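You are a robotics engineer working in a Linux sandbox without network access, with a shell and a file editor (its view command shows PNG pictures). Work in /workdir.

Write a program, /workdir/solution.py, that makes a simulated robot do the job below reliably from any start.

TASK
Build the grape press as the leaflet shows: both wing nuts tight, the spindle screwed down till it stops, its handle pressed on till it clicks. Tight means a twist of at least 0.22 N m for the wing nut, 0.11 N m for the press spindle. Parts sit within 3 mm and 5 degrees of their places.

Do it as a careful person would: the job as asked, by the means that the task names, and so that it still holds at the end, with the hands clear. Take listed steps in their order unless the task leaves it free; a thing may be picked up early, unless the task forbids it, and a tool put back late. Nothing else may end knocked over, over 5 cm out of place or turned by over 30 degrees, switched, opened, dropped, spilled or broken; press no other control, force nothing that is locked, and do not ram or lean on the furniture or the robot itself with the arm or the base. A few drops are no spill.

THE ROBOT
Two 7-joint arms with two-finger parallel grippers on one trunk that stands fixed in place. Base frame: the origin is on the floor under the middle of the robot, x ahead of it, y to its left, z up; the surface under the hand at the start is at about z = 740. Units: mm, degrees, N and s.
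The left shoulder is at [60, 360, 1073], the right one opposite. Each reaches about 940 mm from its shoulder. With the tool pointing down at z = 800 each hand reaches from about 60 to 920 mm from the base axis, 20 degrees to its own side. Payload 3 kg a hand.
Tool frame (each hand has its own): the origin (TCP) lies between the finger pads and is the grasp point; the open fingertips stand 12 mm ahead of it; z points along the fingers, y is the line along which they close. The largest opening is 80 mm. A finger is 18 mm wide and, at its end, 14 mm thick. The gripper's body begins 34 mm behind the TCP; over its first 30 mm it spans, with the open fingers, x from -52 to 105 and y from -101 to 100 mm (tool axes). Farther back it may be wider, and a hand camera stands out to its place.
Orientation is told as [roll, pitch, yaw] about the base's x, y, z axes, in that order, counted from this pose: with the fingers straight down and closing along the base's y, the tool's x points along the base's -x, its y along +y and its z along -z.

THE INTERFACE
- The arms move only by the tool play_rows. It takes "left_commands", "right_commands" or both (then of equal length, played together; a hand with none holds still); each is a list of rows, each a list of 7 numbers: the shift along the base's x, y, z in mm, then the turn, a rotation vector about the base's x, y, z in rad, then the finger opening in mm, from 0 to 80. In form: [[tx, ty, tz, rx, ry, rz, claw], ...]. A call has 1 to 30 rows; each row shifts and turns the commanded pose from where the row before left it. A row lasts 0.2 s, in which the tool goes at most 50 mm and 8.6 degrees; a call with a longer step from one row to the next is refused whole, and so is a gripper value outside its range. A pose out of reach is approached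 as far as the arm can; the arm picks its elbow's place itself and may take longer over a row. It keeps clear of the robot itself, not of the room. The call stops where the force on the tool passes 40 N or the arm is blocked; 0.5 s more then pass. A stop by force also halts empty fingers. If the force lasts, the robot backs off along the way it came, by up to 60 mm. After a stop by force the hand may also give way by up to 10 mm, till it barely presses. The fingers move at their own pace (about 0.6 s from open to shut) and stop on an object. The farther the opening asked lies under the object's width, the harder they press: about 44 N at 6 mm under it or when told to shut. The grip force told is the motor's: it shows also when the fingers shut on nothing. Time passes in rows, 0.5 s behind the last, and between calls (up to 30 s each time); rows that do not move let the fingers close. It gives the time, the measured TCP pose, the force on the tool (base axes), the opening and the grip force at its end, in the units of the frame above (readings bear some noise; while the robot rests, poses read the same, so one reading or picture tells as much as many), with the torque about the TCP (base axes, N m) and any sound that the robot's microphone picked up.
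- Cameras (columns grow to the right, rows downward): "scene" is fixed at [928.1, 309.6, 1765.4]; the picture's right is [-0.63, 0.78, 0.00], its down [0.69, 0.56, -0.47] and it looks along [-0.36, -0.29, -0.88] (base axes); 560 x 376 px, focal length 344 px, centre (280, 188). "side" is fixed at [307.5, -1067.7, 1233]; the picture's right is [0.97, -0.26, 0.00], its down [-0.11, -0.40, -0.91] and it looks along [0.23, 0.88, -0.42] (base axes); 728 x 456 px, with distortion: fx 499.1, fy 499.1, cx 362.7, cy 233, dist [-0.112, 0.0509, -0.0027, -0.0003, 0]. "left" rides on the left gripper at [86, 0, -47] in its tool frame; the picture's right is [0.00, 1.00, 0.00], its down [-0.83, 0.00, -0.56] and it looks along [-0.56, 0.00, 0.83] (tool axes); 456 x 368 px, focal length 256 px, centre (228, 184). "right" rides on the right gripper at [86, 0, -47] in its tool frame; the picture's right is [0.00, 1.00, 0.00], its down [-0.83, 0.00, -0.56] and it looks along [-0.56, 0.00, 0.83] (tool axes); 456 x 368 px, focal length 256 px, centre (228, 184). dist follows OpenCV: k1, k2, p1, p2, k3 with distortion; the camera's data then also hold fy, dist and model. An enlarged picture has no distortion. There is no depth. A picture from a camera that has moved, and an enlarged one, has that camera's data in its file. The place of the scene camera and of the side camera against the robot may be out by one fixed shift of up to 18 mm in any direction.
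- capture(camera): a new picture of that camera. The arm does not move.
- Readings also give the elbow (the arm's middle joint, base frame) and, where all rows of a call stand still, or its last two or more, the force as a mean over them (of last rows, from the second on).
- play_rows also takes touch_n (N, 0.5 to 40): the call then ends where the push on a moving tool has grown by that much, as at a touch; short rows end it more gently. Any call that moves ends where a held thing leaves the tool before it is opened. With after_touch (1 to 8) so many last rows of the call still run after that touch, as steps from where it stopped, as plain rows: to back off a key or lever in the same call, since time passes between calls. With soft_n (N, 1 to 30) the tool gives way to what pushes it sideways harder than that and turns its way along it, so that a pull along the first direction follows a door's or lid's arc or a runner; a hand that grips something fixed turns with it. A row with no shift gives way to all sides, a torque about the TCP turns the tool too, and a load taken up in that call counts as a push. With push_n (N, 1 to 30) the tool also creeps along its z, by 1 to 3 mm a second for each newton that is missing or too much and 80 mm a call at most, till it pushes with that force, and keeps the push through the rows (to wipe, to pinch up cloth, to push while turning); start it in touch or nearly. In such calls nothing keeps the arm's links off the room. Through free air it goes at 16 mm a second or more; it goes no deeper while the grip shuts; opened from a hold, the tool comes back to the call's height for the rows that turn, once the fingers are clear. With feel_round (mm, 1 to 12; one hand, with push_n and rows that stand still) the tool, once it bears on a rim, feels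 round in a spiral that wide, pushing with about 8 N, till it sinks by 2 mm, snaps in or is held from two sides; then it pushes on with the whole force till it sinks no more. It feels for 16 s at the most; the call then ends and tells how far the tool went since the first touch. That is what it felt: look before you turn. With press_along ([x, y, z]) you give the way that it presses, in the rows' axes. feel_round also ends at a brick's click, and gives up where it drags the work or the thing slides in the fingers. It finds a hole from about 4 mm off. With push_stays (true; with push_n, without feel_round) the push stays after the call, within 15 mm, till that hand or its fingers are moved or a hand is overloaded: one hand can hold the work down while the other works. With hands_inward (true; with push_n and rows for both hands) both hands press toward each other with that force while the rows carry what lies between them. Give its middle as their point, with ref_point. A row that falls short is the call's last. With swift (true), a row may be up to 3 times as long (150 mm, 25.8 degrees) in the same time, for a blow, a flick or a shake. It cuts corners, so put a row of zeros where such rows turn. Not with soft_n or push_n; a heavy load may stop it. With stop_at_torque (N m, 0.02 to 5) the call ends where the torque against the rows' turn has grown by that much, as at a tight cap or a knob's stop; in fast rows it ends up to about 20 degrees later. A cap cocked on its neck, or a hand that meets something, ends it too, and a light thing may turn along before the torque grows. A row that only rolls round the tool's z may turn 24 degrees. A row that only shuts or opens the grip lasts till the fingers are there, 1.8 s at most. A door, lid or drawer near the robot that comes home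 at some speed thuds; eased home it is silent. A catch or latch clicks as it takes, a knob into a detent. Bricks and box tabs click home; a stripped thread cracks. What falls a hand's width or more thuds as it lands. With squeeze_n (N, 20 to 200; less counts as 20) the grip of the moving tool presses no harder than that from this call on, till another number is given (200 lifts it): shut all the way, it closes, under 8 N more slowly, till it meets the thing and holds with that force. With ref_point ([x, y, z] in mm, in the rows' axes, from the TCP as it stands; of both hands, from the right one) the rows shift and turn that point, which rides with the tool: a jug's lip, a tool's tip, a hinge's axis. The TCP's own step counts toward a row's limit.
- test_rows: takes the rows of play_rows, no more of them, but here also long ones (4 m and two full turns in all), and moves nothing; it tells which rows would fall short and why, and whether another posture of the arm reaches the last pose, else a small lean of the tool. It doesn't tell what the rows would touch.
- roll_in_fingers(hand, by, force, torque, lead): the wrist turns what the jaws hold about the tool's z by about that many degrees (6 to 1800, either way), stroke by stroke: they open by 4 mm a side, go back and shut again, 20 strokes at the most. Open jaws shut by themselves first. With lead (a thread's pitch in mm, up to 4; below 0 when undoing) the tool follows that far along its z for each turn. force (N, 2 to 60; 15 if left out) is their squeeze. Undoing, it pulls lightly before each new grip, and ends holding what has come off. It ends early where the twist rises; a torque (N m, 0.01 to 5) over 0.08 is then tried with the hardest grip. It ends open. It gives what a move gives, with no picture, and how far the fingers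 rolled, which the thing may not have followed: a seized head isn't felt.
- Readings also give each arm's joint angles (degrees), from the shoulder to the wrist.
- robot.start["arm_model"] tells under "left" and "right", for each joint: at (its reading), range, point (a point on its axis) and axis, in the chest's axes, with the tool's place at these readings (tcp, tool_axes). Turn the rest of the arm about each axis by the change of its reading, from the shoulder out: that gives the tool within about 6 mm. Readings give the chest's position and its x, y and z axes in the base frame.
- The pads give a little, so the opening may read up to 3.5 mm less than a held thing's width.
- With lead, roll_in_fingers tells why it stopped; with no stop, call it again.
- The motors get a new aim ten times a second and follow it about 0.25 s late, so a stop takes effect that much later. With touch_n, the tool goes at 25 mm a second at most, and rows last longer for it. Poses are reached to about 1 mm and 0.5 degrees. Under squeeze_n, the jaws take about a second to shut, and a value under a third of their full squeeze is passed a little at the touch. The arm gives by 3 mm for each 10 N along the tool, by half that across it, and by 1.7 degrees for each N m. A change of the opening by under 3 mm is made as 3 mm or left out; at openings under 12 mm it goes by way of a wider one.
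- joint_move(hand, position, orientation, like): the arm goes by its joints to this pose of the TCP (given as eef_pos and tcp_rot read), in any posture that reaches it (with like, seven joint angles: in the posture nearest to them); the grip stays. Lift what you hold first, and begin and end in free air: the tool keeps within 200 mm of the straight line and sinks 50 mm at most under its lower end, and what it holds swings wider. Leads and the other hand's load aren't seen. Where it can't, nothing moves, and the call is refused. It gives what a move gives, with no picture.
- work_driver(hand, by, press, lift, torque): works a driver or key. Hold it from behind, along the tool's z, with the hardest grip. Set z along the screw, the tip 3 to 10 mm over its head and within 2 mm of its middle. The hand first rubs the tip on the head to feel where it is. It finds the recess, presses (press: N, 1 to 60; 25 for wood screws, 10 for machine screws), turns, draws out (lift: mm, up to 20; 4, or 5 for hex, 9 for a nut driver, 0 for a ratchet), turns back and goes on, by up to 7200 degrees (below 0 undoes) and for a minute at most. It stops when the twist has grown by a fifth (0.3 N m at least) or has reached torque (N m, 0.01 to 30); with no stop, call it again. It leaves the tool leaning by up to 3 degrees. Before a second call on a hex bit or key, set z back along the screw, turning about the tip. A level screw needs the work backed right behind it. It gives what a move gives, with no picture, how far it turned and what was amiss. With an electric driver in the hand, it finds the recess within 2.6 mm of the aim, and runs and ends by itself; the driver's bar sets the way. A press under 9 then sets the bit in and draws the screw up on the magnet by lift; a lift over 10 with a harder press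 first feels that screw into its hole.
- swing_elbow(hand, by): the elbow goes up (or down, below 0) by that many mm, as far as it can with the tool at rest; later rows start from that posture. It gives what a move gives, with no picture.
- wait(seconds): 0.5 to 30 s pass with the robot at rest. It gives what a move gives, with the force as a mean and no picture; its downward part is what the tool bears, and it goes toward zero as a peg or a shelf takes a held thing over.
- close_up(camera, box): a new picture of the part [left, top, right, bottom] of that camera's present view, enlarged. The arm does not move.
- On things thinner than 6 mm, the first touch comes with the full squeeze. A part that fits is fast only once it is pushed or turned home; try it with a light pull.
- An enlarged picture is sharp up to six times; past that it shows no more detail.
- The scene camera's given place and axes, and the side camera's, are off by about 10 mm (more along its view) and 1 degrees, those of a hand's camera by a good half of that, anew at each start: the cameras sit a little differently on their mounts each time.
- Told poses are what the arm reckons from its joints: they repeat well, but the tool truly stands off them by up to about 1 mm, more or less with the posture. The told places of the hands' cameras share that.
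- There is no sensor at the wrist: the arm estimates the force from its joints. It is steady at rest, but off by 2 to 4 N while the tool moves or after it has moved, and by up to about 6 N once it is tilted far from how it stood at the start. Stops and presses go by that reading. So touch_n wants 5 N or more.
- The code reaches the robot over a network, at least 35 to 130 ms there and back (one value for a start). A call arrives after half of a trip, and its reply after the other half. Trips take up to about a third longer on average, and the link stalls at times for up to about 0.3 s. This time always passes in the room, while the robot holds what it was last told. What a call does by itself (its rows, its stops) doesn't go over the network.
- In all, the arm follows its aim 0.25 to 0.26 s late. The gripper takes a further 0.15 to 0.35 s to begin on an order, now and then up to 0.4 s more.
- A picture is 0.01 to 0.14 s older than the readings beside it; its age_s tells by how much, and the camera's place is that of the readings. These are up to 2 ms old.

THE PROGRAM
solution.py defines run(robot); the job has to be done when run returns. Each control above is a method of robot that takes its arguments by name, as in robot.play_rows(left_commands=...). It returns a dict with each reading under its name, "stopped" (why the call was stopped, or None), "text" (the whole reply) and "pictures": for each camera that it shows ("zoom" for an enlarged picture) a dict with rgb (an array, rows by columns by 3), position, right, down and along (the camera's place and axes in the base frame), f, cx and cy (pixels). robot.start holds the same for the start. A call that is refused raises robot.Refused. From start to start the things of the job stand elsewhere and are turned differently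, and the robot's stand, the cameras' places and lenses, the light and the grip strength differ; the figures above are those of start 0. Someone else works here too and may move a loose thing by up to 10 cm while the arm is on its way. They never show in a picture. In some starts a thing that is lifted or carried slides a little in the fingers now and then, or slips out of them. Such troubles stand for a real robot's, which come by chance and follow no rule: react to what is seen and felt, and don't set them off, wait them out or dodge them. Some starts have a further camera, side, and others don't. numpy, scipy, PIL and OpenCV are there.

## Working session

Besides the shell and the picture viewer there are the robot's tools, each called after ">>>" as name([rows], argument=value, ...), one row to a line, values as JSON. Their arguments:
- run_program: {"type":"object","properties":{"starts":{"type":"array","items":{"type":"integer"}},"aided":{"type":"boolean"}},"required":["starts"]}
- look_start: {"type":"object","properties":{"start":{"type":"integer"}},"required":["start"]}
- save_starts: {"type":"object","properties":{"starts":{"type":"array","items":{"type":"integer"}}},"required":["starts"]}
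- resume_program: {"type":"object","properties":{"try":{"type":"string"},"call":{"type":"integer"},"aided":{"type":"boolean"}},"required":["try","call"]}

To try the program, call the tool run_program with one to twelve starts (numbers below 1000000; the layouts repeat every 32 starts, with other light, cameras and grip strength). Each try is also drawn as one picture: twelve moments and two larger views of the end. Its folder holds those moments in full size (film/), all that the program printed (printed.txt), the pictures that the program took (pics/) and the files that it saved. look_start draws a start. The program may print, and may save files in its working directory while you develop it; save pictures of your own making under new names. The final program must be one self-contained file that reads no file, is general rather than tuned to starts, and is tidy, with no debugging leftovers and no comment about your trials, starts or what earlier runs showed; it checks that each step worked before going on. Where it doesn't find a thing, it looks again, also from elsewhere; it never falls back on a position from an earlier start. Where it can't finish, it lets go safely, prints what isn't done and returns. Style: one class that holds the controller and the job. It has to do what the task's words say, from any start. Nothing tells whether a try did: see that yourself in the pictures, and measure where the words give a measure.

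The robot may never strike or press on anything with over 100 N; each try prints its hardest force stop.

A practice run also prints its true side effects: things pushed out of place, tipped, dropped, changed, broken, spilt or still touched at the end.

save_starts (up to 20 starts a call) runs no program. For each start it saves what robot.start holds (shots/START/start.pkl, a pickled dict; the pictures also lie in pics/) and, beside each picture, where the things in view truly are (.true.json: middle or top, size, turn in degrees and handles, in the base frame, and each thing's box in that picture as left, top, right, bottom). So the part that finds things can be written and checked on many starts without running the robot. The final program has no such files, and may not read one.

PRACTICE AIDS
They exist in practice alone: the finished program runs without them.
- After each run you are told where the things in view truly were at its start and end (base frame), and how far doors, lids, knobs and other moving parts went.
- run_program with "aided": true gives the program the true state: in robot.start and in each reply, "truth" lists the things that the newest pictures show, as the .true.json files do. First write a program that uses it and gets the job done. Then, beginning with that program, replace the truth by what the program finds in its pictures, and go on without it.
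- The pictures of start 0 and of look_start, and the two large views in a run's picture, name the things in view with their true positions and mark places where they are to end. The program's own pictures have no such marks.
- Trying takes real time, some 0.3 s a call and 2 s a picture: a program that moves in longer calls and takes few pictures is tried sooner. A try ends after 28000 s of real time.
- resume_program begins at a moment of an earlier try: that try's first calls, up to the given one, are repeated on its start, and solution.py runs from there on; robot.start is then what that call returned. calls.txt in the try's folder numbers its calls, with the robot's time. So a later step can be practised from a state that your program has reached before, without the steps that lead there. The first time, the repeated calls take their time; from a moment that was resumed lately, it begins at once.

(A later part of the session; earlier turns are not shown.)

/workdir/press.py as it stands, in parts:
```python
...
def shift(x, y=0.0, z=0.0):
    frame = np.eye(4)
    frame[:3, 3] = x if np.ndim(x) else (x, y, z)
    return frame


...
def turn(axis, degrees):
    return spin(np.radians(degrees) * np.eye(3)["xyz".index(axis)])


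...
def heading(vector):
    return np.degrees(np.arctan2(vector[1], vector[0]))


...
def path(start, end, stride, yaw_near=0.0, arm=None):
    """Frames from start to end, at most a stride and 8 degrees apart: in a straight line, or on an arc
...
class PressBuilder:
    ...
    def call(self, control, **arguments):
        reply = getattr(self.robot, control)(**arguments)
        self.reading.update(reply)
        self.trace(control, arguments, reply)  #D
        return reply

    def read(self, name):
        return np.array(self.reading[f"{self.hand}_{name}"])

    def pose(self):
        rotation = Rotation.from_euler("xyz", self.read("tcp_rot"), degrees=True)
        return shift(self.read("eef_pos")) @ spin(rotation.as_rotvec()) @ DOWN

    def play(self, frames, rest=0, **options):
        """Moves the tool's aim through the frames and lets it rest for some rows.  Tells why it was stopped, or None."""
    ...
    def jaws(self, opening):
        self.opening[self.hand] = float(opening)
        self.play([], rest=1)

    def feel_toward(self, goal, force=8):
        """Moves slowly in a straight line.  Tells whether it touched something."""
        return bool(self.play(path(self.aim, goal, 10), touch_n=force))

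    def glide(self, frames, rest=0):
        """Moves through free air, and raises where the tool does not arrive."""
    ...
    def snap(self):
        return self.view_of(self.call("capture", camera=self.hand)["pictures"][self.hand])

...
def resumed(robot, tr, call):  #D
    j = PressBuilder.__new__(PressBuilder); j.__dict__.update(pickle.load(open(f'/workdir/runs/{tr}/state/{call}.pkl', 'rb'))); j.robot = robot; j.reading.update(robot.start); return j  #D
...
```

```bash
cd /workdir && cat src/f_plan.py src/h_job.py src/i_handle.py src/z_dev.py
```

```text
# Grips, and the room that the hand has for them.

ROUND = tuple(range(0, 360, 15))
# For each kind, best first: the spot between the pads, the yaws of the jaws, the width, and the
# steepest pitch at which the grip serves to mount the part.
GRIPS = {
    "stave": [((0, 0, 68), (0, 180), 14, 16), ((0, 0, 64), (90, 270), 30, -1),
              ((0, 0, 45), (0, 180), 14, -1), ((0, 0, 45), (90, 270), 30, -1)],
    "ram": [((0, 0, 64), ROUND, 22, 16), ((0, 0, 52), ROUND, 22, -1)],
    "hoop": [((0, 73, 10), (90, 270), 8, 16), ((0, -73, 10), (90, 270), 8, 16),
             *[(carry(turn("z", yaw), (0, 58, 10)), (yaw, yaw + 180), 5, -1) for yaw in (45, 90, 135, 225, 270, 315)]],
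    "sleeve": [((0, 0, 32), ROUND, 23, 53), ((0, 0, 22), ROUND, 23, -1)],
    "beam": [((0, 0, 12), (0, 180), 34, 16), ((25, 0, 12), (0, 180), 34, 8), ((-25, 0, 12), (0, 180), 34, 8)],
    "nut": [((0, 0, 15), (90, 270), 38, 8), ((0, 0, 8), (0, 180, -22, 22, 158, 202), 18, -1)],
    "spindle": [((0, 0, 67), ROUND, 27, 0)],
    "handle": [((0, 0, 12), (0, 180), 24, 0), ((0, 0, 12), (-25, 25, 155, 205), 24, -1)],
}
# The yaws by which a kind looks the same.
ALIKE = {"ram": ROUND, "sleeve": ROUND, "spindle": ROUND}
MARGINS, CELL, CORNER, CELLS = (3, 6, 12, 21), 1.5, np.array([-200.0, -1100.0]), np.array([1000, 1470])
CARRY_Z = BENCH_Z + 115


def box_skin(boxes, spacing):
    points = []
    for low, high in boxes:
        counts = np.ceil((high - low) / spacing).astype(int)
        steps = np.indices(counts + 1).reshape(3, -1).T
        points.append(low + steps[((steps == 0) | (steps == counts)).any(axis=1)] * (high - low) / counts)
    return np.vstack(points)


@cache
def hand_skin(opening):
    """Points on the fingers and on the rest of the hand."""
    boxes = hand_boxes(opening)
    return box_skin(boxes[:6], 4), box_skin(boxes[6:], 8)


def wrist_skin(arm, joints):
    """Points round the wrist and the forearm."""
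    points, axes = arm_pose(arm, joints)[2:]
    forearm = unit(points[3] - points[5])
    middles = points[5] + np.array([axes[5] * 45, axes[5] * -45, forearm * 70, forearm * 140, forearm * 210])
    return (middles[:, None] + lathe((55, 0), (48, -27), (28, -48), (0, -55), sides=12)).reshape(-1, 3)


def cells_of(points):
    return tuple(np.clip(np.round((points[:, :2] - CORNER) / CELL).astype(int), 0, CELLS - 1).T)


def relief_of(things):
    """For each margin, a map of the heights that keep that far from the things."""
    top = np.zeros(CELLS, np.uint16)
    for thing in things:
        points = carry(thing.frame, SHAPES[thing.kind].skin)
        np.maximum.at(top, cells_of(points), np.uint16(10 * points[:, 2]))
    maps = []
    for inner, margin in zip((0, *MARGINS), MARGINS):
        top = cv2.dilate(top, cv2.getStructuringElement(cv2.MORPH_ELLIPSE, (2 * round((margin - inner) / CELL) + 1,) * 2))
        maps.append(np.maximum(top / np.float32(10) + np.float32(margin / 2), np.float32(BENCH_Z + 1.2)))
    return maps


def headroom(heights, points):
    return (points[:, 2] - heights[cells_of(points)]).min()


def hand_headroom(relief, tool, opening, grade=0):
    """How far the hand stays over a relief, with the margins of a grade from 0 to 2."""
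    fingers, body = hand_skin(opening)
    return min(headroom(relief[grade], carry(tool, fingers)), headroom(relief[grade + 1], carry(tool, body) - (0, 0, 2)))


def lean_of(tool):
    return 180 - tilt_of(tool)


@cache
def all_grips(kind):
    return [Item(frame=tool_frame(spot, yaw, pitch), width=width, pitch=abs(pitch), mounts=abs(pitch) <= steepest, cost=4 * rank)
            for rank, (spot, yaws, width, steepest) in enumerate(GRIPS[kind]) for yaw in yaws for pitch in np.arange(-180, 180, 7.5)]


def grip_with_room(thing, grip, relief):
    """The grip with an opening that there is room for, raised as far as that takes; or None."""
    for spare in (16, 9):
        tool = thing.frame @ grip.frame @ shift(0, 0, -2)
        rise = max(0.0, 0.01 - hand_headroom(relief, tool, grip.width + spare))
        raised = inverse(thing.frame) @ shift(0, 0, rise) @ tool
        spot = carry(inverse(raised), grip.frame[:3, 3])
        if abs(spot[0]) < 7.5 and abs(spot[1]) < 2 and spot[2] < 9.6:
            gaps = box_distance(carry(inverse(raised), SHAPES[thing.kind].skin), hand_boxes(grip.width + 8))
            if gaps[:6].min() > 0.5 and gaps[6:].min() > 3:
                cost = grip.cost + 0.15 * rise + 0.3 * (16 - spare)
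                return Item(**{**vars(grip), "frame": raised, "opening": grip.width + spare, "cost": cost})
    return None


def free_spots(relief, bench, radius):
    """Places on the bench with room for a thing, and how much more room each has."""
    room = cv2.distanceTransform(np.uint8(relief[0] < BENCH_Z + 2), cv2.DIST_L2, 3) * CELL
    spots = np.mgrid[bench[0, 0]:bench[1, 0]:25, bench[0, 1]:bench[1, 1]:25].reshape(2, -1).T
    spare = np.minimum(room[cells_of(spots)], inside_by(bench, spots) - 20) - radius
    return spots[spare > 15], spare[spare > 15]


def tidied(kind, frame):
    """The same pose told in a standard way: parts with like ends have the upper end as their top,
    and round parts have their x axis level."""
    if kind in ("hoop", "sleeve") and frame[2, 2] < -0.1:
        frame = frame @ nudged(np.eye(4), np.radians([0, 0, 0, 0, 180, 0]), SHAPES[kind].middle)
    if kind in ALIKE:
        level = np.cross(frame[:3, 2], (0, 0, 1) if tilt_of(frame) > 20 else (0, -1, 0))
        frame = frame @ turn("z", heading(level @ frame[:3, :3]))
    return frame


def lies_on(upper, lower):
    """Whether a thing is in the way of another that is lifted."""
    points = carry(upper.frame, SHAPES[upper.kind].skin)
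    return any(near_to(lower, points - (0, 0, rise), 1.5).any() for rise in range(2, 60, 6))


# The steps of the leaflet.  For each kind: what it is laid to, its places there, and how high over
# these it first meets the press.
SEATS = {
    "stave": ("base", [turn("z", 22.5 + 45 * k) @ shift(SOCKET_RADIUS, 0, SOCKET_FLOOR) @ turn("z", 90) for k in range(8)],
              PLATEAU_Z - SOCKET_FLOOR),
    "ram": ("base", [shift(0, 0, PLATEAU_Z)], SOCKET_FLOOR + 95 - PLATEAU_Z),
    "hoop": ("base", [shift(0, 0, SOCKET_FLOOR + 79) @ turn("z", 90)], 16),
    "sleeve": ("base", [shift(0, y, ROD_STEP) for y in (-ROD_Y, ROD_Y)], ROD_TOP - ROD_STEP),
    "beam": ("base", [shift(0, 0, ROD_STEP + 36) @ turn("z", 90)], ROD_TOP - ROD_STEP - 36),
    "nut": ("base", [shift(0, y, ROD_TOP) for y in (-ROD_Y, ROD_Y)], 0),
    "spindle": ("beam", [shift(0, 0, 24)], 0),
    "handle": ("beam", [shift(0, 0, PLATEAU_Z + 82 + 74 - ROD_STEP - 36)], 12),
}
STAND_FLOOR, STAND_TOP = 12.0, 39.5
# A sleeve is let go this far over its place, before the rod meets the palm.
LET_GO = {"sleeve": 6.5}

    # Planning.

    def hold_cost(self, hand, tool, opening, relief):
        """What it costs to have a hand at a frame and to lift it from there; inf where it can't be."""
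        if lean_of(tool) > 61 or hand_headroom(relief, tool, opening) < -0.6:
            return np.inf
        joints = self.posture(hand, tool)
        if joints is None or headroom(relief[-1], wrist_skin(self.arms[hand], joints)) < 0:
            return np.inf
        if any(self.posture(hand, shift(0, 0, rise) @ tool) is None for rise in (120, max(0, 1030 - tool[2, 3]))):
            return np.inf
        limits = np.degrees(np.abs(self.arms[hand].limits - joints[:, None]).min(axis=1)) - (0, 0, 0, 20, 0, 0, 0)
        return 3 * sum(hand_headroom(relief, tool, opening, grade) < -0.6 for grade in (1, 2)) + 0.2 * max(0, 25 - limits.min())

    def picks(self, thing, suits):
        """The ways to pick a thing up with the grips that suit, each with the least that it costs; cheapest first."""
        relief, options = self.relief(thing), []
        for grip in filter(suits, all_grips(thing.kind)):
            tool = thing.frame @ grip.frame
            if tool[2, 2] < -0.49 and abs(tool[2, 1]) < 0.57:
                least = grip.cost + 0.12 * lean_of(tool) + 12 * abs(tool[2, 1])
                options += [(least + 2 * (hand != self.hand), hand, grip) for hand in HANDS]
        for least, hand, grip in sorted(options, key=lambda option: option[0]):
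            if np.linalg.norm(carry(thing.frame @ grip.frame, (0, 0, -207)) - self.arms[hand].shoulder) < 810:
                fitted = grip_with_room(thing, grip, relief)
                cost = self.hold_cost(hand, thing.frame @ fitted.frame, fitted.opening, relief) if fitted else np.inf
                if cost < np.inf:
                    yield Item(hand=hand, grip=fitted, least=least, cost=least + cost + fitted.cost - grip.cost)

    def best_move(self, kind, picks, seats, relief):
        """The cheapest of the picks together with a seat that it reaches, or None."""
        best, costs = Item(cost=np.inf), {}
        yaws = ROUND if kind in ("nut", *ALIKE) else (0, 180)
        for pick in picks:
            for seat in seats:
                for yaw in seat.yaws or yaws:
                    if pick.cost + seat.cost + 0.5 < best.cost:
                        goal = seat.frame @ turn("z", yaw)
                        tool = goal @ pick.grip.frame
                        key = pick.hand, pick.grip.width, (np.round(tool, 1) + 0.0).tobytes()
                        if key not in costs:
                            costs[key] = self.hold_cost(pick.hand, tool, pick.grip.width + 8, relief) + 0.12 * lean_of(tool)
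                        if pick.cost + seat.cost + costs[key] < best.cost:
                            best = Item(hand=pick.hand, grip=pick.grip, seat=seat, goal=goal, cost=pick.cost + seat.cost + costs[key])
            if pick.least + 1.5 + min(seat.cost for seat in seats) > best.cost:
                break
        return best if best.cost < np.inf else None

    def press_seats(self, kind):
        """The places on the press that still lack a part of this kind."""
        anchor, frames, entry = SEATS[kind]
        anchor = self.first(anchor)
        taken = [thing.frame[:2, 3] for thing in self.fixed if thing.kind == kind]
        drop = LET_GO.get(kind, 0)
        seats = [Item(anchor=anchor, frame=anchor.frame @ frame @ shift(0, 0, drop), entry=entry - drop, final=True, yaws=None, cost=0)
                 for frame in frames]
        return [seat for seat in seats if all(np.linalg.norm(seat.frame[:2, 3] - place) > 15 for place in taken)]

    def bench_seats(self, thing, rest, hands, relief):
        """Free places on the bench where a thing can rest so and one of the hands reaches it well."""
        body, base = SHAPES[thing.kind], self.first("base").frame[:3, 3]
        middle = carry(rest, body.middle) * (1, 1, 0)
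        spots, spare = free_spots(relief, self.bench, np.linalg.norm((carry(rest, body.corners) - middle)[:, :2], axis=1).max())
        reaches = np.array([np.linalg.norm(spots - self.arms[hand].shoulder[:2], axis=1) for hand in hands])
        strain = np.abs(reaches - 540).min(axis=0)
        ways = np.linalg.norm(spots - base[:2], axis=1) + np.linalg.norm(spots - thing.frame[:2, 3], axis=1)
        costs = 0.1 * np.maximum(100 - spare, 0) + 0.006 * ways + 0.02 * np.maximum(strain - 60, 0) + 1000 * (strain > 200)
        seats, onward = [], [grip for grip in all_grips(thing.kind) if grip.mounts and grip.pitch == 0][:2]
        while len(seats) < 100 and costs.min(initial=1000) < 1000:
            spot, shoulder = spots[costs.argmin()], self.arms[hands[reaches[:, costs.argmin()].argmin()]].shoulder
            outward = heading(spot - shoulder[:2]) - heading(rest[:, 2])
            for yaw in (0, -35, 35, -70, 70) if tilt_of(rest) > 30 else range(0, 360, 30):
                frame = shift(*spot, BENCH_Z) @ turn("z", outward + yaw) @ shift(-middle) @ rest
                tight = min(sum(hand_headroom(relief, frame @ grip.frame, grip.width + 16, grade) < -3 for grade in range(3))
                            for grip in onward) if tilt_of(rest) < 30 else 0
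                if tight < 3:
                    seats.append(Item(anchor=None, frame=frame, entry=0, final=False, yaws=(0,), cost=costs.min() + 4 * tight))
            costs[np.linalg.norm(spots - spot, axis=1) < 90] = 1000
        return seats

    def plan(self, thing, mount=True):
        """The next move for a thing: to its place if it can, else to where it is better to take.  Or None."""
        kind, relief = thing.kind, self.relief(thing)

        def picks(suits):
            if thing is self.held:
                return [Item(hand=self.hand, grip=thing.grip, least=0, cost=0)] * bool(suits(thing.grip))
            return self.picks(thing, suits)

        base = self.first("base").frame[:3, 3]
        hands = [hand for hand in HANDS if np.linalg.norm((base - self.arms[hand].shoulder)[:2]) < 740] or [self.nearest_hand(base)]
        move = self.best_move(kind, picks(lambda grip: grip.mounts), self.press_seats(kind), relief) if mount else None
        stand = self.first("stand")
        if not move and kind == "spindle" and stand:
            seat = Item(anchor=stand, frame=shift(stand.frame[:3, 3] + (0, 0, STAND_FLOOR)), entry=STAND_TOP - STAND_FLOOR,
                        final=False, yaws=None, cost=0)
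            if thing is self.held or gap_between(thing.frame, seat.frame) > 20 or tilt_of(thing.frame) > 20:
                move = self.best_move(kind, picks(lambda grip: grip.pitch < 61), [seat], relief)
            hands = [self.nearest_hand(stand.frame[:3, 3])]
        if not move and kind != "spindle":
            seats = self.bench_seats(thing, np.eye(4), hands, relief)
            move = self.best_move(kind, islice(picks(lambda grip: grip.pitch < 61), 12), seats, relief)
        if not move:
            rest = max(probes_of(kind).rests, key=lambda rest: rest[2, :3] @ thing.frame[2, :3] - (kind == "spindle") * abs(rest[2, 2]))
            if kind in ALIKE:
                rest = tidied(kind, rest)
            move = self.best_move(kind, islice(picks(lambda grip: True), 12), self.bench_seats(thing, rest, hands, relief), relief)
        return move

    # Handling.

    def grips(self, width):
        return -4.5 < self.read("finger_gap") - width < 2.5

    def check_hold(self):
        """Measures how the held thing sits in the fingers."""
        held, tool = self.held, self.pose()
        held.frame = tool @ inverse(held.grip.frame)
        if not self.grips(held.grip.width):
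            raise RuntimeError(f"the {held.kind} has slipped")
        view = self.close_view(held)
        seen = track([view], SHAPES[held.kind], held.frame, freedom((3, 0.6), 3, 1.5, (1.5, 5), tool), placed(self.things(held)), tool[:3, 3])
        self.keep("hold", [view], held, seen)  #D
        self.note(f"hold {held.kind} {seen.score:.2f} len {seen.length:.0f} {delta(held.frame, seen.frame, tool)} gap {self.read('finger_gap')}")  #D
        if seen.score > 0.25:
            held.frame, held.grip.frame = seen.frame, inverse(seen.frame) @ tool

    def pick(self, thing, move):
        """Takes a thing up.  Tells False where a last look shows that it needs another plan."""
        self.work_with(move.hand)
        self.opening[self.hand] = move.grip.opening
        planned = thing.frame
        self.travel(self.over(planned @ move.grip.frame), rest=3)
        self.confirm(thing, [self.close_view(thing)])
        tool = thing.frame @ move.grip.frame
        if gap_between(tool, planned @ move.grip.frame) > 3 or angle_between(thing.frame, planned) > 5:
            return False
        self.glide(path(self.aim, shift(0, 0, self.aim[2, 3] - tool[2, 3]) @ tool, 10))
        if self.feel_toward(tool):
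            if self.pose()[2, 3] - tool[2, 3] > 3:
                raise RuntimeError(f"something is in the way to the {thing.kind}")
            self.play([shift(0, 0, 1.5) @ self.aim])
        self.jaws(0)
        self.held, thing.grip = thing, Item(**vars(move.grip))
        thing.grip.frame = thing.grip.frame @ shift(carry(inverse(tool), self.pose()[:3, 3]) * (1, 0, 1))
        if not self.grips(move.grip.width):
            raise RuntimeError(f"the fingers missed the {thing.kind}")
        self.glide(path(self.aim, self.over(tool), 20), rest=3)
        self.check_hold()
        return True

    def sight_seat(self, move):
        """The frame that the held thing is to get, as the camera sees it from close by."""
        anchor = move.seat.anchor
        view = self.close_view(anchor)
        others = placed(self.things(anchor))
        seen = fit([view], SHAPES[anchor.kind], anchor.frame, freedom(1.5, 1, 0.5, 0), 4, others)
        self.keep("seat", [view], anchor, seen)  #D
        self.note(f"seat {anchor.kind} {seen.score:.2f} len {seen.length:.0f} {delta(anchor.frame, seen.frame)}")  #D
        return seen.frame @ inverse(anchor.frame) @ move.goal if seen.score > 0.3 else move.goal

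    def carry_to(self, move):
        """Brings the held thing to just over its seat, and gives the frame that it is to get."""
        above = shift(0, 0, move.seat.entry + 8)
        self.travel(self.over(above @ move.goal @ self.held.grip.frame))
        self.feel_toward(above @ move.goal @ self.held.grip.frame)
        self.play([], rest=2)
        self.check_hold()
        goal = self.sight_seat(move) if move.seat.anchor else move.goal
        self.glide(path(self.aim, above @ goal @ self.held.grip.frame, 10))
        return goal

    def let_go(self):
        held = self.held
        held.frame = tidied(held.kind, self.pose() @ inverse(held.grip.frame))
        self.jaws(held.grip.width + 9)
        self.held = None

    def lift_off(self):
        self.glide(path(self.aim, self.over(self.aim), 15), rest=3)

    def put(self, move):
        thing = self.held
        goal = self.carry_to(move)
        tool = goal @ thing.grip.frame
        touched = self.feel_toward(shift(0, 0, 0 if thing.kind in LET_GO and move.seat.final else -3) @ tool, 14)
        self.note(f"put {thing.kind} touched {touched} {delta(tool, self.pose())} F {self.read('force')}")  #D
        self.let_go()
        self.lift_off()
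        self.confirm_seated(thing, move)

    def confirm_seated(self, thing, move):
        view = self.close_view(thing)
        goal = shift(0, 0, -LET_GO.get(thing.kind, 0) * move.seat.final) @ move.goal
        seen = fit([view], SHAPES[thing.kind], goal, freedom(2, 2, 2, 2), 5, placed(self.things(thing)))
        self.keep("seated", [view], thing, seen)  #D
        self.note(f"seated {thing.kind} {seen.score:.2f} len {seen.length:.0f} {delta(goal, seen.frame)}")  #D
        thing.frame, thing.resting = tidied(thing.kind, goal), move.seat.anchor is None
        if move.seat.final:
            self.forget(thing)
            self.fixed.append(thing)

    def mount_one(self, kind):
        for _ in range(6):
            options = sorted((thing for thing in self.loose if thing.kind == kind),
                             key=lambda thing: (tilt_of(thing.frame) > 20, self.nearest_hand(middle_of(thing)) != self.hand))
            thing, move = next((thing, move) for thing in options if (move := self.plan(thing)))
            self.note(f"plan {kind} {move.hand} lean {lean_of(thing.frame @ move.grip.frame):.0f}/{lean_of(move.goal @ move.grip.frame):.0f} to {show(move.goal)} cost {move.cost:.0f}")  #D
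            if self.pick(thing, move):
                self.put(move)
                if move.seat.final:
                    return


import pickle, os, time, traceback  #D
def show(T): return '(%.1f %.1f %.1f y%.1f t%.1f)' % (*T[:3, 3], heading(T[:3, 0]) if tilt_of(T) < 45 else heading(T[:3, 2]), tilt_of(T))  #D
def delta(a, b, axes=None):  #D
    R = np.eye(3) if axes is None else axes[:3, :3]; p = a[:3, 3] if axes is None else axes[:3, 3]; D = b @ inverse(a)  #D
    return 'd[%.1f %.1f %.1f|%.1f %.1f %.1f]' % (*((carry(D, p) - p) @ R), *(np.degrees(rotvec_of(D)) @ R))  #D
def _note(self, s):  #D
    with open('log.txt', 'a') as f: f.write('%d %.0f %s\n' % (getattr(self, 'calls', 0), self.reading['clock'], s))  #D
def _trace(self, control, arguments, reply):  #D
    self.calls = getattr(self, 'calls', 0) + 1  #D
    if control in ('capture', 'close_up'): return  #D
    a = {k: (len(v) if k.endswith('commands') else v) for k, v in arguments.items()}  #D
    with open('trace.txt', 'a') as f: f.write('%d %.1f %s %s | %s %s F%s T%s gap %s J%s | %s\n' % (self.calls, self.reading['clock'], control, a, self.read('eef_pos').tolist(), self.read('tcp_rot').tolist(), self.read('force').tolist(), self.read('ft_torque').tolist(), self.read('finger_gap'), self.read('joint angles').round().astype(int).tolist(), reply.get('stopped')))  #D
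    with open('text.txt', 'a') as f: f.write('== %d\n%s\n' % (self.calls, '\n'.join(l for l in reply['text'].split('\n') if not l.startswith(('left_', 'right_', 'chest', 'clock')))))  #D
def _keep(self, name, views, *more):  #D
    os.makedirs('kept', exist_ok=True); pickle.dump((views, more, self.things()), open('kept/%d_%s.pkl' % (self.calls, name), 'wb'))  #D
def _save(self):  #D
    os.makedirs('state', exist_ok=True); self.note('STATE')  #D
    pickle.dump({k: v for k, v in vars(self).items() if k not in ('robot', 'mapped', 'reading')} | {'reading': {k: v for k, v in self.reading.items() if k != 'pictures'}, 'mapped': None}, open('state/%d.pkl' % self.calls, 'wb'))  #D
def resumed(robot, tr, call):  #D
    j = PressBuilder.__new__(PressBuilder); j.__dict__.update(pickle.load(open(f'/workdir/runs/{tr}/state/{call}.pkl', 'rb'))); j.robot = robot; j.reading.update(robot.start); return j  #D
PressBuilder.note, PressBuilder.trace, PressBuilder.keep, PressBuilder.save = _note, _trace, _keep, _save  #D
```

```bash
cd /workdir && cat src/g_robot.py; cat solution.py; cat dev.py; cat tmp/plan1.py
```

```text
# Camera stops of the survey as (x, y, yaw) from the press base, for the left hand and mirrored for the right.
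SURVEY = [(-250, 490, -40), (-250, 260, 0), (-60, 350, 0), (-10, 540, -90), (170, 440, -140), (130, 230, -175),
          (120, 260, -70), (30, 130, 55), (-220, 60, 50), (-150, 230, -80)]
# Views of the base that calibrate a camera: the hand's yaw from the arm's direction, its pitch and the distance.
CALIBRATION = [(-180, 5, 330), (-115, 25, 290), (-45, 0, 340), (25, 15, 300), (90, 10, 330)]


class PressBuilder:
    """Builds the grape press with the robot's two hands, one at work at a time."""

    def __init__(self, robot):
        self.robot = robot
        self.reading = dict(robot.start)
        self.arms = {hand: arm_of(robot.start["arm_model"][hand], robot.start["chest position"]) for hand in HANDS}
        self.opening = {hand: 80.0 for hand in HANDS}
        self.mount = {hand: np.eye(4) for hand in HANDS}
        self.tint = {hand: bench_tint([robot.start["pictures"][hand]]) for hand in HANDS}
        self.hand, self.held = "right", None
        self.aim = self.pose()
        self.fixed, self.loose, self.bench = [], [], None
        self.lowest = BENCH_Z + 290
        self.mapped = None

    # What is known of the scene.

    def things(self, but=None):
        return [thing for thing in self.fixed + self.loose if thing is not but]

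    def first(self, kind):
        return next((thing for thing in self.fixed if thing.kind == kind), None)

    def relief(self, but=None):
        key = b"".join(thing.frame.tobytes() for thing in self.things(but))
        if self.mapped is None or self.mapped[0] != key:
            self.mapped = key, relief_of(self.things(but))
        return self.mapped[1]

    # Moving the hand that is at work.

    def call(self, control, **arguments):
        reply = getattr(self.robot, control)(**arguments)
        self.reading.update(reply)
        self.trace(control, arguments, reply)  #D
        return reply

    def read(self, name):
        return np.array(self.reading[f"{self.hand}_{name}"])

    def pose(self):
        rotation = Rotation.from_euler("xyz", self.read("tcp_rot"), degrees=True)
        return shift(self.read("eef_pos")) @ spin(rotation.as_rotvec()) @ DOWN

    def play(self, frames, rest=0, **options):
        """Moves the tool's aim through the frames and lets it rest for some rows.  Tells why it was stopped, or None."""
        opening = self.opening[self.hand]
        rows = rows_of(self.aim, frames, opening) + [[0.0] * 6 + [opening]] * rest
        for first in range(0, len(rows), 30):
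            stopped = self.call("play_rows", **{self.hand + "_commands": rows[first:first + 30]}, **options)["stopped"]
            if stopped:
                self.aim = self.pose()
                return stopped
        self.aim = self.pose() if "push_n" in options else [self.aim, *frames][-1]
        return None

    def jaws(self, opening):
        self.opening[self.hand] = float(opening)
        self.play([], rest=1)

    def feel_toward(self, goal, force=8):
        """Moves slowly in a straight line.  Tells whether it touched something."""
        return bool(self.play(path(self.aim, goal, 10), touch_n=force))

    def glide(self, frames, rest=0):
        """Moves through free air, and raises where the tool does not arrive."""
        goal = frames[-1]
        for _ in range(3):
            stopped = self.play(frames, rest)
            if stopped:
                raise RuntimeError(stopped)
            if gap_between(self.pose(), goal) < 1.8 and angle_between(self.pose(), goal) < 1.2:
                return
            self.aim = self.pose()
            if gap_between(self.aim, goal) > 12 or angle_between(self.aim, goal) > 8:
                break
            frames = path(self.aim, goal, 10)
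        raise RuntimeError("the arm fell short")

    def posture(self, hand, frame, margin=6.0):
        return posture_for(self.arms[hand], SIDE[hand], frame, margin)

    def within_reach(self, frame):
        """The frame, moved toward or away from the shoulder as far as the arm needs."""
        outward = turn("z", bearing(self.arms[self.hand], frame))[:3, 0]
        moved = (shift(outward * step) @ frame for step in sorted(range(-400, 201, 20), key=abs))
        return next((near for near in moved if self.posture(self.hand, near, 12) is not None), None)

    def over(self, frame, hand=None):
        """The frame, raised till the arm and what it holds are well over everything."""
        hand = hand or self.hand
        points = [*hand_skin(round(max(self.opening[hand], 50)))]
        if self.held:
            points.append(carry(inverse(self.held.grip.frame), SHAPES[self.held.kind].skin))
        points = carry(frame, np.vstack(points))
        joints = self.posture(hand, frame)
        if joints is not None:
            points = np.vstack([points, wrist_skin(self.arms[hand], joints)])
        return shift(0, 0, max(0, self.lowest - points[:, 2].min(), -headroom(self.relief()[-1], points))) @ frame

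    def travel(self, goal, rest=0):
        """Takes the tool up, round the shoulder and down to a frame that is over everything."""
        start, posture = self.aim, self.posture(self.hand, goal)
        roll = 0.0 if posture is None else np.degrees(posture[6]) - self.read("joint angles")[6]
        frames = [start, *path(start, goal, 45, SIDE[self.hand] * roll, self.arms[self.hand])]
        raised = [self.over(frame)[2, 3] for frame in frames]
        height = max([z for z, frame in zip(raised, frames) if z > frame[2, 3] + 2], default=0)
        frames = [shift(0, 0, max(0, height - frame[2, 3])) @ frame for frame in frames]
        self.glide(path(start, frames[0], 20) + frames[1:] + path(frames[-1], goal, 20), rest)

    def park(self):
        self.travel(tool_frame((250, 680 * SIDE[self.hand], 1130)))

    def work_with(self, hand):
        if hand != self.hand:
            self.park()
            self.hand = hand
            self.aim = self.pose()

    # Looking.

    def view_of(self, picture):
        view = make_view(picture, self.tint[self.hand], self.mount[self.hand])
        view.screens = [(FINGERS[side], self.pose() @ shift(0, side * self.read("finger_gap") / 2, 0)) for side in (-1, 1)]
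        return view

    def snap(self):
        return self.view_of(self.call("capture", camera=self.hand)["pictures"][self.hand])

    def enlarge(self, box):
        return self.view_of(self.call("close_up", camera=self.hand, box=[float(edge) for edge in box])["pictures"]["zoom"])

    def fine_view(self):
        view = self.snap()
        width, height = view.size // 2
        return mosaic(view, [self.enlarge((left, top, left + width, top + height)) for left in (0, width) for top in (0, height)])

    def zoom_on(self, view, points, border=6):
        """An enlarged picture of the part of a view that holds the points."""
        pixels = np.clip(project(view, points)[0], 0, view.size)
        low, high = pixels.min(0) - border, pixels.max(0) + border
        size = view.size * np.clip(((high - low) / view.size).max(), 1 / 5, 1)
        if size[0] > 0.85 * view.size[0]:
            return view
        corner = np.clip((low + high - size) / 2, 0, view.size - size)
        zoom = self.enlarge((*corner, *(corner + size)))
        (left, top), (right, bottom) = np.round([corner, corner + size]).astype(int)
        zoom.bench[0] = view.bench[0] + np.log((zoom.rgb.mean() + 6) / (view.rgb[top:bottom, left:right].mean() + 6))
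        return zoom

    def stops_round(self, points, distance, count, but=None):
        """Frames of the tool whose camera sees the points, from directions as unlike as can be."""
        middle, options = points.mean(axis=0), []
        for yaw in range(0, 360, 30):
            for pitch in (15, -10, 35):
                tool = self.over(tool_for_sight(middle, distance, yaw, pitch))
                joints, eye = self.posture(self.hand, tool, 12), carry(tool, CAMERA)
                if joints is not None and unit(middle - eye) @ tool[:3, :3] @ SIGHT > 0.92:
                    seen = unhidden(Item(frame=shift(eye)), points, placed(self.things(but))).mean()
                    options.append(Item(tool=tool, sight=unit(middle - eye), roll=joints[6], merit=seen + 0.3 * (pitch == 15)))
        chosen = []
        for _ in range(min(count, len(options))):
            chosen.append(max(options, key=lambda stop: stop.merit + 2 * min(
                [np.linalg.norm(stop.sight - other.sight) for other in chosen] + [0.6])))
        return [stop.tool for stop in sorted(chosen, key=lambda stop: stop.roll, reverse=self.read("joint angles")[6] > -45)]

    def nearest_hand(self, point):
        return min(HANDS, key=lambda hand: np.linalg.norm(self.arms[hand].shoulder - point) - 80 * (hand == self.hand))

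    def locate_base(self):
        """Where the red pan of the press stands out as a disc."""
        grid = np.dstack(np.meshgrid(np.arange(150, 950, 4.0), np.arange(-600, 600, 4.0), BENCH_Z + 57))
        radius = np.hypot(*np.mgrid[-28:29, -28:29])
        disc, ring = radius < 19, (radius > 22) & (radius < 28)
        for hand, y in (("left", 30), ("right", -30), ("right", -330), ("left", 330)):
            self.work_with(hand)
            self.travel(tool_for_camera((530, y, 1290), 0, 32), rest=2)
            view = self.snap()
            self.tint[hand] = view.bench[1:] = bench_tint([vars(view)])
            pixels = project(view, grid)[0]
            red = cv2.remap(paint_likeness(RED, tones(smoothed(view.rgb, 1)) - view.bench), np.float32(pixels), None, cv2.INTER_LINEAR)
            scores = cv2.filter2D(red * in_picture(view, pixels), -1, disc / disc.sum() - ring / ring.sum())
            if scores.max() > 0.4:
                return grid.reshape(-1, 3)[scores.argmax()]
        raise RuntimeError("the press base is not in sight")

    def survey_views(self, middle):
        """Fine views of the bench on the working hand's side of the press."""
        side, views = SIDE[self.hand], []
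        for x, y, yaw in SURVEY[::1 if abs(self.pose()[1, 3] - middle[1]) > 350 else -1]:
            stop = self.within_reach(tool_for_camera((middle[0] + x, middle[1] + side * y, 1135), side * yaw, 14))
            if stop is not None:
                self.travel(stop, rest=2)
                views.append(self.fine_view())
        return views

    def calibration_views(self, middle):
        side, views = SIDE[self.hand], []
        for yaw, pitch, distance in CALIBRATION[::-side]:
            stop = tool_for_sight(middle, distance, heading(middle - self.arms[self.hand].shoulder) + side * yaw, pitch)
            stop = self.within_reach(self.over(stop))
            if stop is not None:
                self.travel(stop, rest=3)
                views.append(self.snap())
                views.append(self.zoom_on(views[-1], middle + lathe((85, 0))))
        return views

    def survey(self):
        """Finds the base, calibrates both cameras on it, and finds the bench and all that is on it."""
        middle, views, bases = self.locate_base(), [], []
        for hand in sorted(HANDS, key=lambda hand: hand != self.hand):
            self.work_with(hand)
            if views:
                wide, near = self.survey_views(middle), self.calibration_views(middle)
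            else:
                near, wide = self.calibration_views(middle), self.survey_views(middle)
            self.tint[hand] = bench_tint(map(vars, wide))
            for view in near + wide:
                view.bench[1:] = self.tint[hand]
            bases.append(calibrate(list({id(view): view for view in near + wide}.values()), shift(*middle[:2], BENCH_Z)))
            self.note(f"calibrated {hand} {show(bases[-1].frame)} {bases[-1].score:.2f}")  #D
            if bases[-1].score < 0.42:
                raise RuntimeError("the press base does not look as it should")
            self.mount[hand] = inverse(wide[0].told) @ wide[0].frame
            views += wide + near[::2]
        base = shift(*np.mean([found.frame[:2, 3] for found in bases], axis=0), BENCH_Z)
        base = base @ turn("z", np.mean([heading(found.frame[:, 0]) for found in bases]))
        self.bench = bench_top(views, base)
        self.fixed = [Item(kind="base", frame=base, resting=True), *find_leaflet(views, base)]
        self.take_stock(views, *self.bench)
        if self.first("leaflet"):
            self.lowest = CARRY_Z

    def take_stock(self, views, low, high, top=108):
        """Checks the loose things between two corners against the views, and looks there for what is missing."""
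        for thing in list(self.loose):
            if inside_by((low, high), middle_of(thing)) > 20:
                near = best_views(views, carry(thing.frame, probes_of(thing.kind).inner[:12]), 6)
                if prove(near, thing, 4, placed(self.things(thing)), 250).score < 0.7 * PROOF[thing.kind]:
                    self.forget(thing)
        kinds = [thing.kind for thing in self.things()]
        wanted = [kind for kind in PROOF for _ in range(COUNTS.get(kind, 1) - kinds.count(kind))]
        low, high = np.maximum(low, self.bench[0]), np.minimum(high, self.bench[1])
        for thing in find_things(views, wanted, self.things(), self.bench, np.r_[low, BENCH_Z], np.r_[high, BENCH_Z + top]):
            thing.frame = tidied(thing.kind, thing.frame)
            (self.fixed if thing.kind in FIXTURES else self.loose).append(thing)
            self.note(f"found {thing.kind} {show(thing.frame)} {thing.score:.2f} {'' if thing.resting else 'free'}")  #D

    def forget(self, thing):
        self.loose = [other for other in self.loose if other is not thing]

    def look_round(self, point):
        """Takes stock of the things round a point."""
        self.work_with(self.nearest_hand(point))
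        views = []
        for stop in self.stops_round(np.r_[point[:2], BENCH_Z + 30] + lathe((90, 0), sides=8), 360, 5):
            self.travel(stop, rest=2)
            views.append(self.fine_view())
        self.keep("round", views)  #D
        self.take_stock(views, point[:2] - 160, point[:2] + 160)

    def look_everywhere(self):
        views = []
        for hand in sorted(HANDS, key=lambda hand: hand != self.hand):
            self.work_with(hand)
            views += self.survey_views(self.first("base").frame[:3, 3])
        self.keep("everywhere", views)  #D
        self.take_stock(views, *self.bench)

    def close_view(self, thing):
        return self.zoom_on(self.snap(), carry(thing.frame, SHAPES[thing.kind].corners), 16)

    def confirm(self, thing, views, guesses=()):
        """Corrects a loose thing's frame by close views.  Raises where it isn't there."""
        others = placed(self.things(thing))
        seen = max((prove(views, guess, 7, others) for guess in [thing, *guesses]), key=merit)
        self.keep("confirm", views, thing, seen)  #D
        self.note(f"confirm {thing.kind} {seen.score:.2f} {show(thing.frame)} -> {show(seen.frame)} {len(views)}")  #D
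        if seen.score < 0.8 * PROOF[thing.kind]:
            self.forget(thing)
            raise RuntimeError(f"the {thing.kind} is not where it was")
        thing.frame, thing.resting = tidied(thing.kind, seen.frame), seen.resting

    def inspect(self, thing):
        """Looks at a loose thing from three sides."""
        self.work_with(self.nearest_hand(middle_of(thing)))
        views = []
        for stop in self.stops_round(carry(thing.frame, probes_of(thing.kind).inner[:30]), 210, 3, thing):
            self.travel(stop, rest=3)
            views.append(self.close_view(thing))
        self.confirm(thing, views, lookalikes(thing))
import sys,os; sys.path.insert(0,'/workdir')
os.environ['OMP_NUM_THREADS']='1'
from press import *
def run(robot):
    j=resumed(robot,'013_start25',488); j.aim=j.pose()
    lead=1.25; total=0
    def roll(by,step,down=0,rest=0,**o):
        p=j.aim; n=int(np.ceil(abs(by)/step))
        return j.play([shift(0,0,-(max(by,0)*lead/360+down)*k/n)@p@turn('z',by*k/n) for k in range(1,n+1)],rest,**o)
    try:
        for k in range(16):
            y0=heading(j.pose()[:,0])
            s=roll(110 if k==0 else 180,15 if k<9 else 6,1.0 if k==0 else 0,stop_at_torque=0.3)
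            total+=(y0-heading(j.pose()[:,0])+20)%360-20
            j.note(f'stroke {k} total {total:.0f} p {j.read("eef_pos")} T {j.read("ft_torque")} F {j.read("force")} gap {j.read("finger_gap")} {str(s)[:20]}')
            if s and k>8: break
            if not s: j.jaws(48); roll(-180,23,-1.0 if k==0 else 0); j.jaws(0)
        j.save()
        for k in range(30):
            roll(1 if k<14 else 3,4,rest=2); j.note(f'yaw {heading(j.pose()[:,0]):.1f} T {j.read("ft_torque")} gap {j.read("finger_gap")} '+str(j.reading.get('sound','')))
        j.close_view(j.held)
    except Exception: j.note(traceback.format_exc()); print(traceback.format_exc()[-300:])
"""development helpers: builds press.py from src/, overlays, ortho pictures"""
import glob,os,sys,pickle,importlib
import numpy as np,cv2
def build(out='/workdir/press.py'):
    s=''.join(open(f).read() for f in sorted(glob.glob('/workdir/src/*.py')))
    if not os.path.exists(out) or open(out).read()!=s: open(out,'w').write(s)
    return s
build()
sys.path.insert(0,'/workdir')
import press as P
from tools_mont import mont
def overlay(view,things,others=(),scale=2,color=(0,255,0),img=None):
    im=cv2.resize(view.rgb[...,::-1],None,fx=scale,fy=scale,interpolation=cv2.INTER_CUBIC) if img is None else img
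    for body,frame in things:
        s=P.visible_edges(view,body,frame,others,3000)
        for p,r in zip(s.pixels,s.rim):
            cv2.circle(im,tuple(np.round(((p+.5)*scale-.5)*8).astype(int).tolist()),6,color if r else (255,255,0),-1,cv2.LINE_AA,3)
    return im
def ortho(view,frame,half,res=0.25,grid=10):
    """picture on the xy plane of frame; x right, y up"""
    hx,hy=np.broadcast_to(half,2)
    X,Y=np.meshgrid(np.arange(-hx,hx+res/2,res),np.arange(hy,-hy-res/2,-res))
    uv,_=P.project(view,P.carry(frame,np.dstack([X,Y,0*X])))
    im=cv2.remap(view.rgb[...,::-1],uv.astype(np.float32),None,cv2.INTER_CUBIC).copy()
    o=im.copy()
    for x in np.arange(-(hx//grid)*grid,hx+1,grid):
        c=int(round((x+hx)/res)); cv2.line(o,(c,0),(c,im.shape[0]),(255,255,0),1); cv2.putText(im,str(int(x)),(c+2,12),0,.35,(0,255,255),1)
    for y in np.arange(-(hy//grid)*grid,hy+1,grid):
        c=int(round((hy-y)/res)); cv2.line(o,(0,c),(im.shape[1],c),(255,255,0),1); cv2.putText(im,str(int(y)),(2,c-2),0,.35,(0,255,255),1)
    return cv2.addWeighted(im,.75,o,.25,0)
def show(T):
    return '(%.1f %.1f %.1f y%.1f t%.1f)'%(*T[:3,3],P.heading(T[:3,0]) if P.tilt_of(T)<45 else P.heading(T[:3,2]),P.tilt_of(T))
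from loadS import *
class R: pass
def make(n):
    r=R(); r.start=pickle.load(open(f'/workdir/shots/{n}/start.pkl','rb'))
    j=PressBuilder(r); things,j.bench=pickle.load(open(f'/workdir/data/found{n}.pkl','rb'))
    b=np.reshape(j.bench,(-1,2)); j.bench=np.array([b.min(0),b.max(0)])
    for t in things: t.frame=tidied(t.kind,t.frame); t.resting=getattr(t,'resting',True)
    j.fixed=[t for t in things if t.kind in FIXTURES]; j.loose=[t for t in things if t.kind not in FIXTURES]; j.lowest=CARRY_Z
    return j
def draw(j,name,mark=None):
    r=relief_of(j.things())[0]; im=cv2.applyColorMap(np.uint8(np.clip((r-740)*1.3,0,255)),cv2.COLORMAP_TURBO)
    if mark is not None: c=cells_of(middle_of(mark)[None]); cv2.circle(im,(int(c[1][0]),int(c[0][0])),20,(255,255,255),1)
    lo,hi=np.array(cells_of(j.bench)).T
    cv2.imwrite(name,im[lo[0]:hi[0],lo[1]:hi[1]][::-1,::-1])
if __name__=='__main__':
  for n in map(int,sys.argv[1:]):
    j=make(n); out=[]; T=time.time()
    for kind in SEATS:
        for _ in range(COUNTS.get(kind,1)):
            c=sorted([t for t in j.loose if t.kind==kind],key=lambda t:(tilt_of(t.frame)>20,j.nearest_hand(middle_of(t))!=j.hand))
            if not c: break
            thing=next((t for t in c if (m:=j.plan(t)) and m.seat.final),None) or next((t for t in c if j.plan(t)),c[0])
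            s=kind[:3]
            for k in range(4):
                t=time.time(); m=j.plan(thing); t=time.time()-t
                if not m: s+=' NONE'+show(inverse(j.first('base').frame)@thing.frame); draw(j,f'none{n}{kind}.png',thing); break
                j.hand=m.hand
                s+=' %s%d/%d'%(m.hand[0].upper(),lean_of(thing.frame@m.grip.frame),lean_of(m.goal@m.grip.frame))+('c%d'%m.cost if m.cost>15 else '')+('(%.0fs)'%t if t>2 else '')
                thing.frame=tidied(kind,m.goal); thing.resting=True
                if m.seat.final: break
            j.forget(thing); j.fixed.append(thing)
            if kind=='nut': thing.frame=shift(0,0,-14.5)@thing.frame
            if kind=='sleeve': thing.frame=shift(0,0,-6.5)@thing.frame
            if kind=='spindle': thing.frame=shift(0,0,-28.8)@thing.frame
            if s[5:] not in('0/0','7/7','14/14','15/15'): out.append(s)
    print(n,'%.0fs'%(time.time()-T),'; '.join(out),flush=True)
```

```bash
cd /workdir && ls runs/018_start25 && cat runs/018_start25/log.txt | cut -c1-150 && tail -5 runs/018_start25/trace.txt | cut -c1-250; grep -v '^$' runs/017_start25/text.txt | cut -c1-400 | tail -30
```

```text
calls.txt
film
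film.png
log.txt
pics
printed.txt
solution.py
state
text.txt
trace.txt
489 634 stroke 0 total 110 p [586.4 -47.8 932.1] T [-0.1  -0.15  0.08] F [-1.8 -0.2  3. ] gap 37.1 None
493 642 stroke 1 total 290 p [587.6 -48.2 931. ] T [ 0.12 -0.25  0.08] F [-1.5 -2.5  0.1] gap 37.1 None
497 650 stroke 2 total 470 p [586.5 -48.  930.4] T [ 0.12 -0.03  0.13] F [-0.5 -1.5  1.2] gap 37.1 None
501 658 stroke 3 total 651 p [586.7 -48.  928.7] T [-0.27 -0.1   0.18] F [-1.9 -1.2  1.5] gap 37.1 None
505 666 stroke 4 total 831 p [587.1 -48.1 927.6] T [-0.16  0.07  0.11] F [-0.9  0.   2.1] gap 37.1 None
509 674 stroke 5 total 1011 p [586.7 -47.9 926.8] T [0.11 0.09 0.19] F [-0.4 -1.8  2.3] gap 37.1 None
513 682 stroke 6 total 1192 p [586.8 -47.9 925.4] T [-0.02 -0.04  0.14] F [-2.4 -1.4  2.9] gap 37.1 None
517 692 stroke 7 total 1372 p [586.9 -47.9 923.7] T [-0.14 -0.07  0.12] F [-0.8  0.8 -1. ] gap 38.2 None
521 700 stroke 8 total 1552 p [586.7 -48.1 923. ] T [-0.17 -0.08  0.13] F [-2.1 -1.5  2.4] gap 38.2 None
525 712 stroke 9 total 1732 p [586.8 -48.  921.3] T [ 0.05 -0.01  0.12] F [ 0.2 -1.2  0. ] gap 38.2 None
529 729 stroke 10 total 1912 p [587.  -48.  921.6] T [-0.14 -0.18  0.13] F [-2.  -0.1 -1.5] gap 38.2 None
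533 742 stroke 11 total 2092 p [586.6 -48.  921.5] T [-0.05 -0.09  0.12] F [-1.3  2.5 -2.2] gap 38.2 None
537 750 stroke 12 total 2152 p [587.  -48.3 921.8] T [-0.15  0.25 -0.01] F [-0.3  0.6 -1.1] gap 37.1 stopped in row 11 (r
537 750 STATE
538 752 yaw -81.2 T [-0.04  0.07  0.42] gap 37.1 
539 753 yaw -82.0 T [ 0.02 -0.49  0.23] gap 37.1 
540 754 yaw -83.2 T [-0.11  0.26  0.28] gap 37.1 
541 755 yaw -83.9 T [0.   0.   0.46] gap 37.1 
542 756 yaw -85.3 T [-0.24 -0.16  0.19] gap 37.1 
543 758 yaw -86.0 T [-0.14 -0.45  0.42] gap 37.1 
544 759 yaw -87.0 T [-0.11 -0.55  0.26] gap 37.1 
545 760 yaw -87.8 T [-0.14  0.22  0.43] gap 37.1 
546 761 yaw -88.9 T [-0.18 -0.49  0.37] gap 37.1 
547 762 yaw -89.8 T [-0.16  0.3   0.38] gap 37.1 
548 763 yaw -91.0 T [-0.09 -0.27  0.55] gap 37.1 
549 764 yaw -91.8 T [-0.12 -0.49  0.29] gap 37.1 
550 766 yaw -92.9 T [-0.15  0.38  0.31] gap 37.1 
551 767 yaw -94.0 T [-0.14 -0.31  0.6 ] gap 37.1 
552 768 yaw -96.7 T [-0.15 -0.45  0.58] gap 36.7 
553 769 yaw -100.2 T [-0.11  0.17  0.33] gap 36.7 
554 770 yaw -103.3 T [-0.18 -0.09  0.31] gap 36.7 
555 772 yaw -106.5 T [-0.2   0.01 -0.05] gap 36.4 
556 773 yaw -109.5 T [-0.18 -0.51 -0.02] gap 36.0 
557 774 yaw -112.5 T [-0.06  0.07 -0.09] gap 35.6 
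558 775 yaw -115.5 T [-0.01  0.25 -0.06] gap 34.9 
559 776 yaw -118.6 T [-0.3  -0.41 -0.05] gap 34.2 
560 777 yaw -121.7 T [-0.15 -0.3  -0.29] gap 33.1 
561 778 yaw -124.5 T [-0.03 -0.06  0.12] gap 15.8 
562 780 yaw -127.4 T [-0.12  0.06  0.13] gap 15.8 
563 781 yaw -130.2 T [-0.19 -0.07  0.17] gap 15.8 
564 782 yaw -133.4 T [-0.21 -0.15  0.13] gap 15.5 
565 783 yaw -136.5 T [-0.21  0.04  0.05] gap 15.1 
566 784 yaw -139.3 T [-0.09 -0.05  0.15] gap 15.1 
567 786 yaw -142.2 T [-0.16 -0.11  0.24] gap 15.1 
563 780.8 play_rows {'right_commands': 3} | [587.1, -48.0, 922.9] [0.2, 0.2, 49.8] F[1.9, -0.2, 0.8] T[-0.19, -0.07, 0.17] gap 15.8 J[51, 23, -22, 112, 12, 47, -27] | None
564 782.0 play_rows {'right_commands': 3} | [587.2, -47.9, 923.1] [0.3, 0.2, 46.6] F[-1.1, -0.2, 3.3] T[-0.21, -0.15, 0.13] gap 15.5 J[52, 23, -22, 112, 12, 47, -24] | None
565 783.2 play_rows {'right_commands': 3} | [587.1, -47.9, 923.2] [0.0, 0.3, 43.5] F[1.4, 0.4, 1.8] T[-0.21, 0.04, 0.05] gap 15.1 J[52, 23, -23, 112, 12, 47, -21] | None
566 784.3 play_rows {'right_commands': 3} | [587.2, -47.9, 923.3] [0.0, 0.3, 40.7] F[-0.5, -0.5, 2.4] T[-0.09, -0.05, 0.15] gap 15.1 J[52, 23, -23, 112, 12, 47, -18] | None
567 785.5 play_rows {'right_commands': 3} | [587.2, -47.9, 923.3] [0.0, 0.3, 37.8] F[-1.0, -0.8, 2.5] T[-0.16, -0.11, 0.24] gap 15.1 J[55, 24, -26, 112, 14, 47, -16] | None
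== 549
right joints allow a turn about the tool's z of: [90.0, -280.0]
stops so far: 1, the hardest at 40 N
== 550
right joints allow a turn about the tool's z of: [90.0, -280.0]
stops so far: 1, the hardest at 40 N
== 551
right joints allow a turn about the tool's z of: [80.0, -280.0]
stops so far: 1, the hardest at 40 N
== 552
right joints allow a turn about the tool's z of: [80.0, -290.0]
stops so far: 1, the hardest at 40 N
== 553
right joints allow a turn about the tool's z of: [80.0, -290.0]
stops so far: 1, the hardest at 40 N
== 554
right joints allow a turn about the tool's z of: [70.0, -290.0]
stops so far: 1, the hardest at 40 N
== 555
right joints allow a turn about the tool's z of: [70.0, -300.0]
stops so far: 1, the hardest at 40 N
== 556
right joints allow a turn about the tool's z of: [70.0, -300.0]
stops so far: 1, the hardest at 40 N
== 557
right joints allow a turn about the tool's z of: [60.0, -300.0]
stops so far: 1, the hardest at 40 N
== 558
right joints allow a turn about the tool's z of: [60.0, -330.0]
stops so far: 1, the hardest at 40 N
```

```bash
cd /workdir && cat > solution.py <<'EOF'
import sys,os; sys.path.insert(0,'/workdir')
os.environ['OMP_NUM_THREADS']='1'
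from press import *
def run(robot):
    j=resumed(robot,'018_start25',537); j.aim=j.pose()
    def truth():
        j.snap()
        return [(t['name'] if 'name' in t else '', t.get('middle'), t.get('turn')) for t in j.reading.get('truth',[]) if 'nut' in str(t)[:60] and t.get('middle',[0,0,0])[2]>900]
    try:
        j.snap(); j.note(str([t for t in j.reading.get('truth',[]) if 'nut' in str(t)]))
        j.jaws(48)
        p=j.aim.copy(); p[2,3]=740+168.5+13.5
        j.glide(path(j.aim,shift(0,0,25)@p,10)); j.glide(path(j.aim,shift(0,0,25)@p@turn('z',-90),10)); j.jaws(28)
        j.feel_toward(p@turn('z',-90)); j.jaws(0)
        j.call('wait',seconds=1); j.note(f'gripped {j.read("finger_gap")} T {j.read("ft_torque")} {truth()}')
        j.save()
        for k in range(28):
            j.play([j.aim@turn('z',1.5 if k<10 else 4)],2)
            T1=j.read('ft_torque')[2]; j.call('wait',seconds=1)
            j.note(f'aim {heading(j.aim[:,0]):.1f} yaw {heading(j.pose()[:,0]):.1f} T {T1} {j.read("ft_torque")[2]} gap {j.read("finger_gap")} '+str(j.reading.get('sound',''))+str(truth()))
    except Exception: j.note(traceback.format_exc()); print(traceback.format_exc()[-300:])
EOF
```

```text
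(no output)
```

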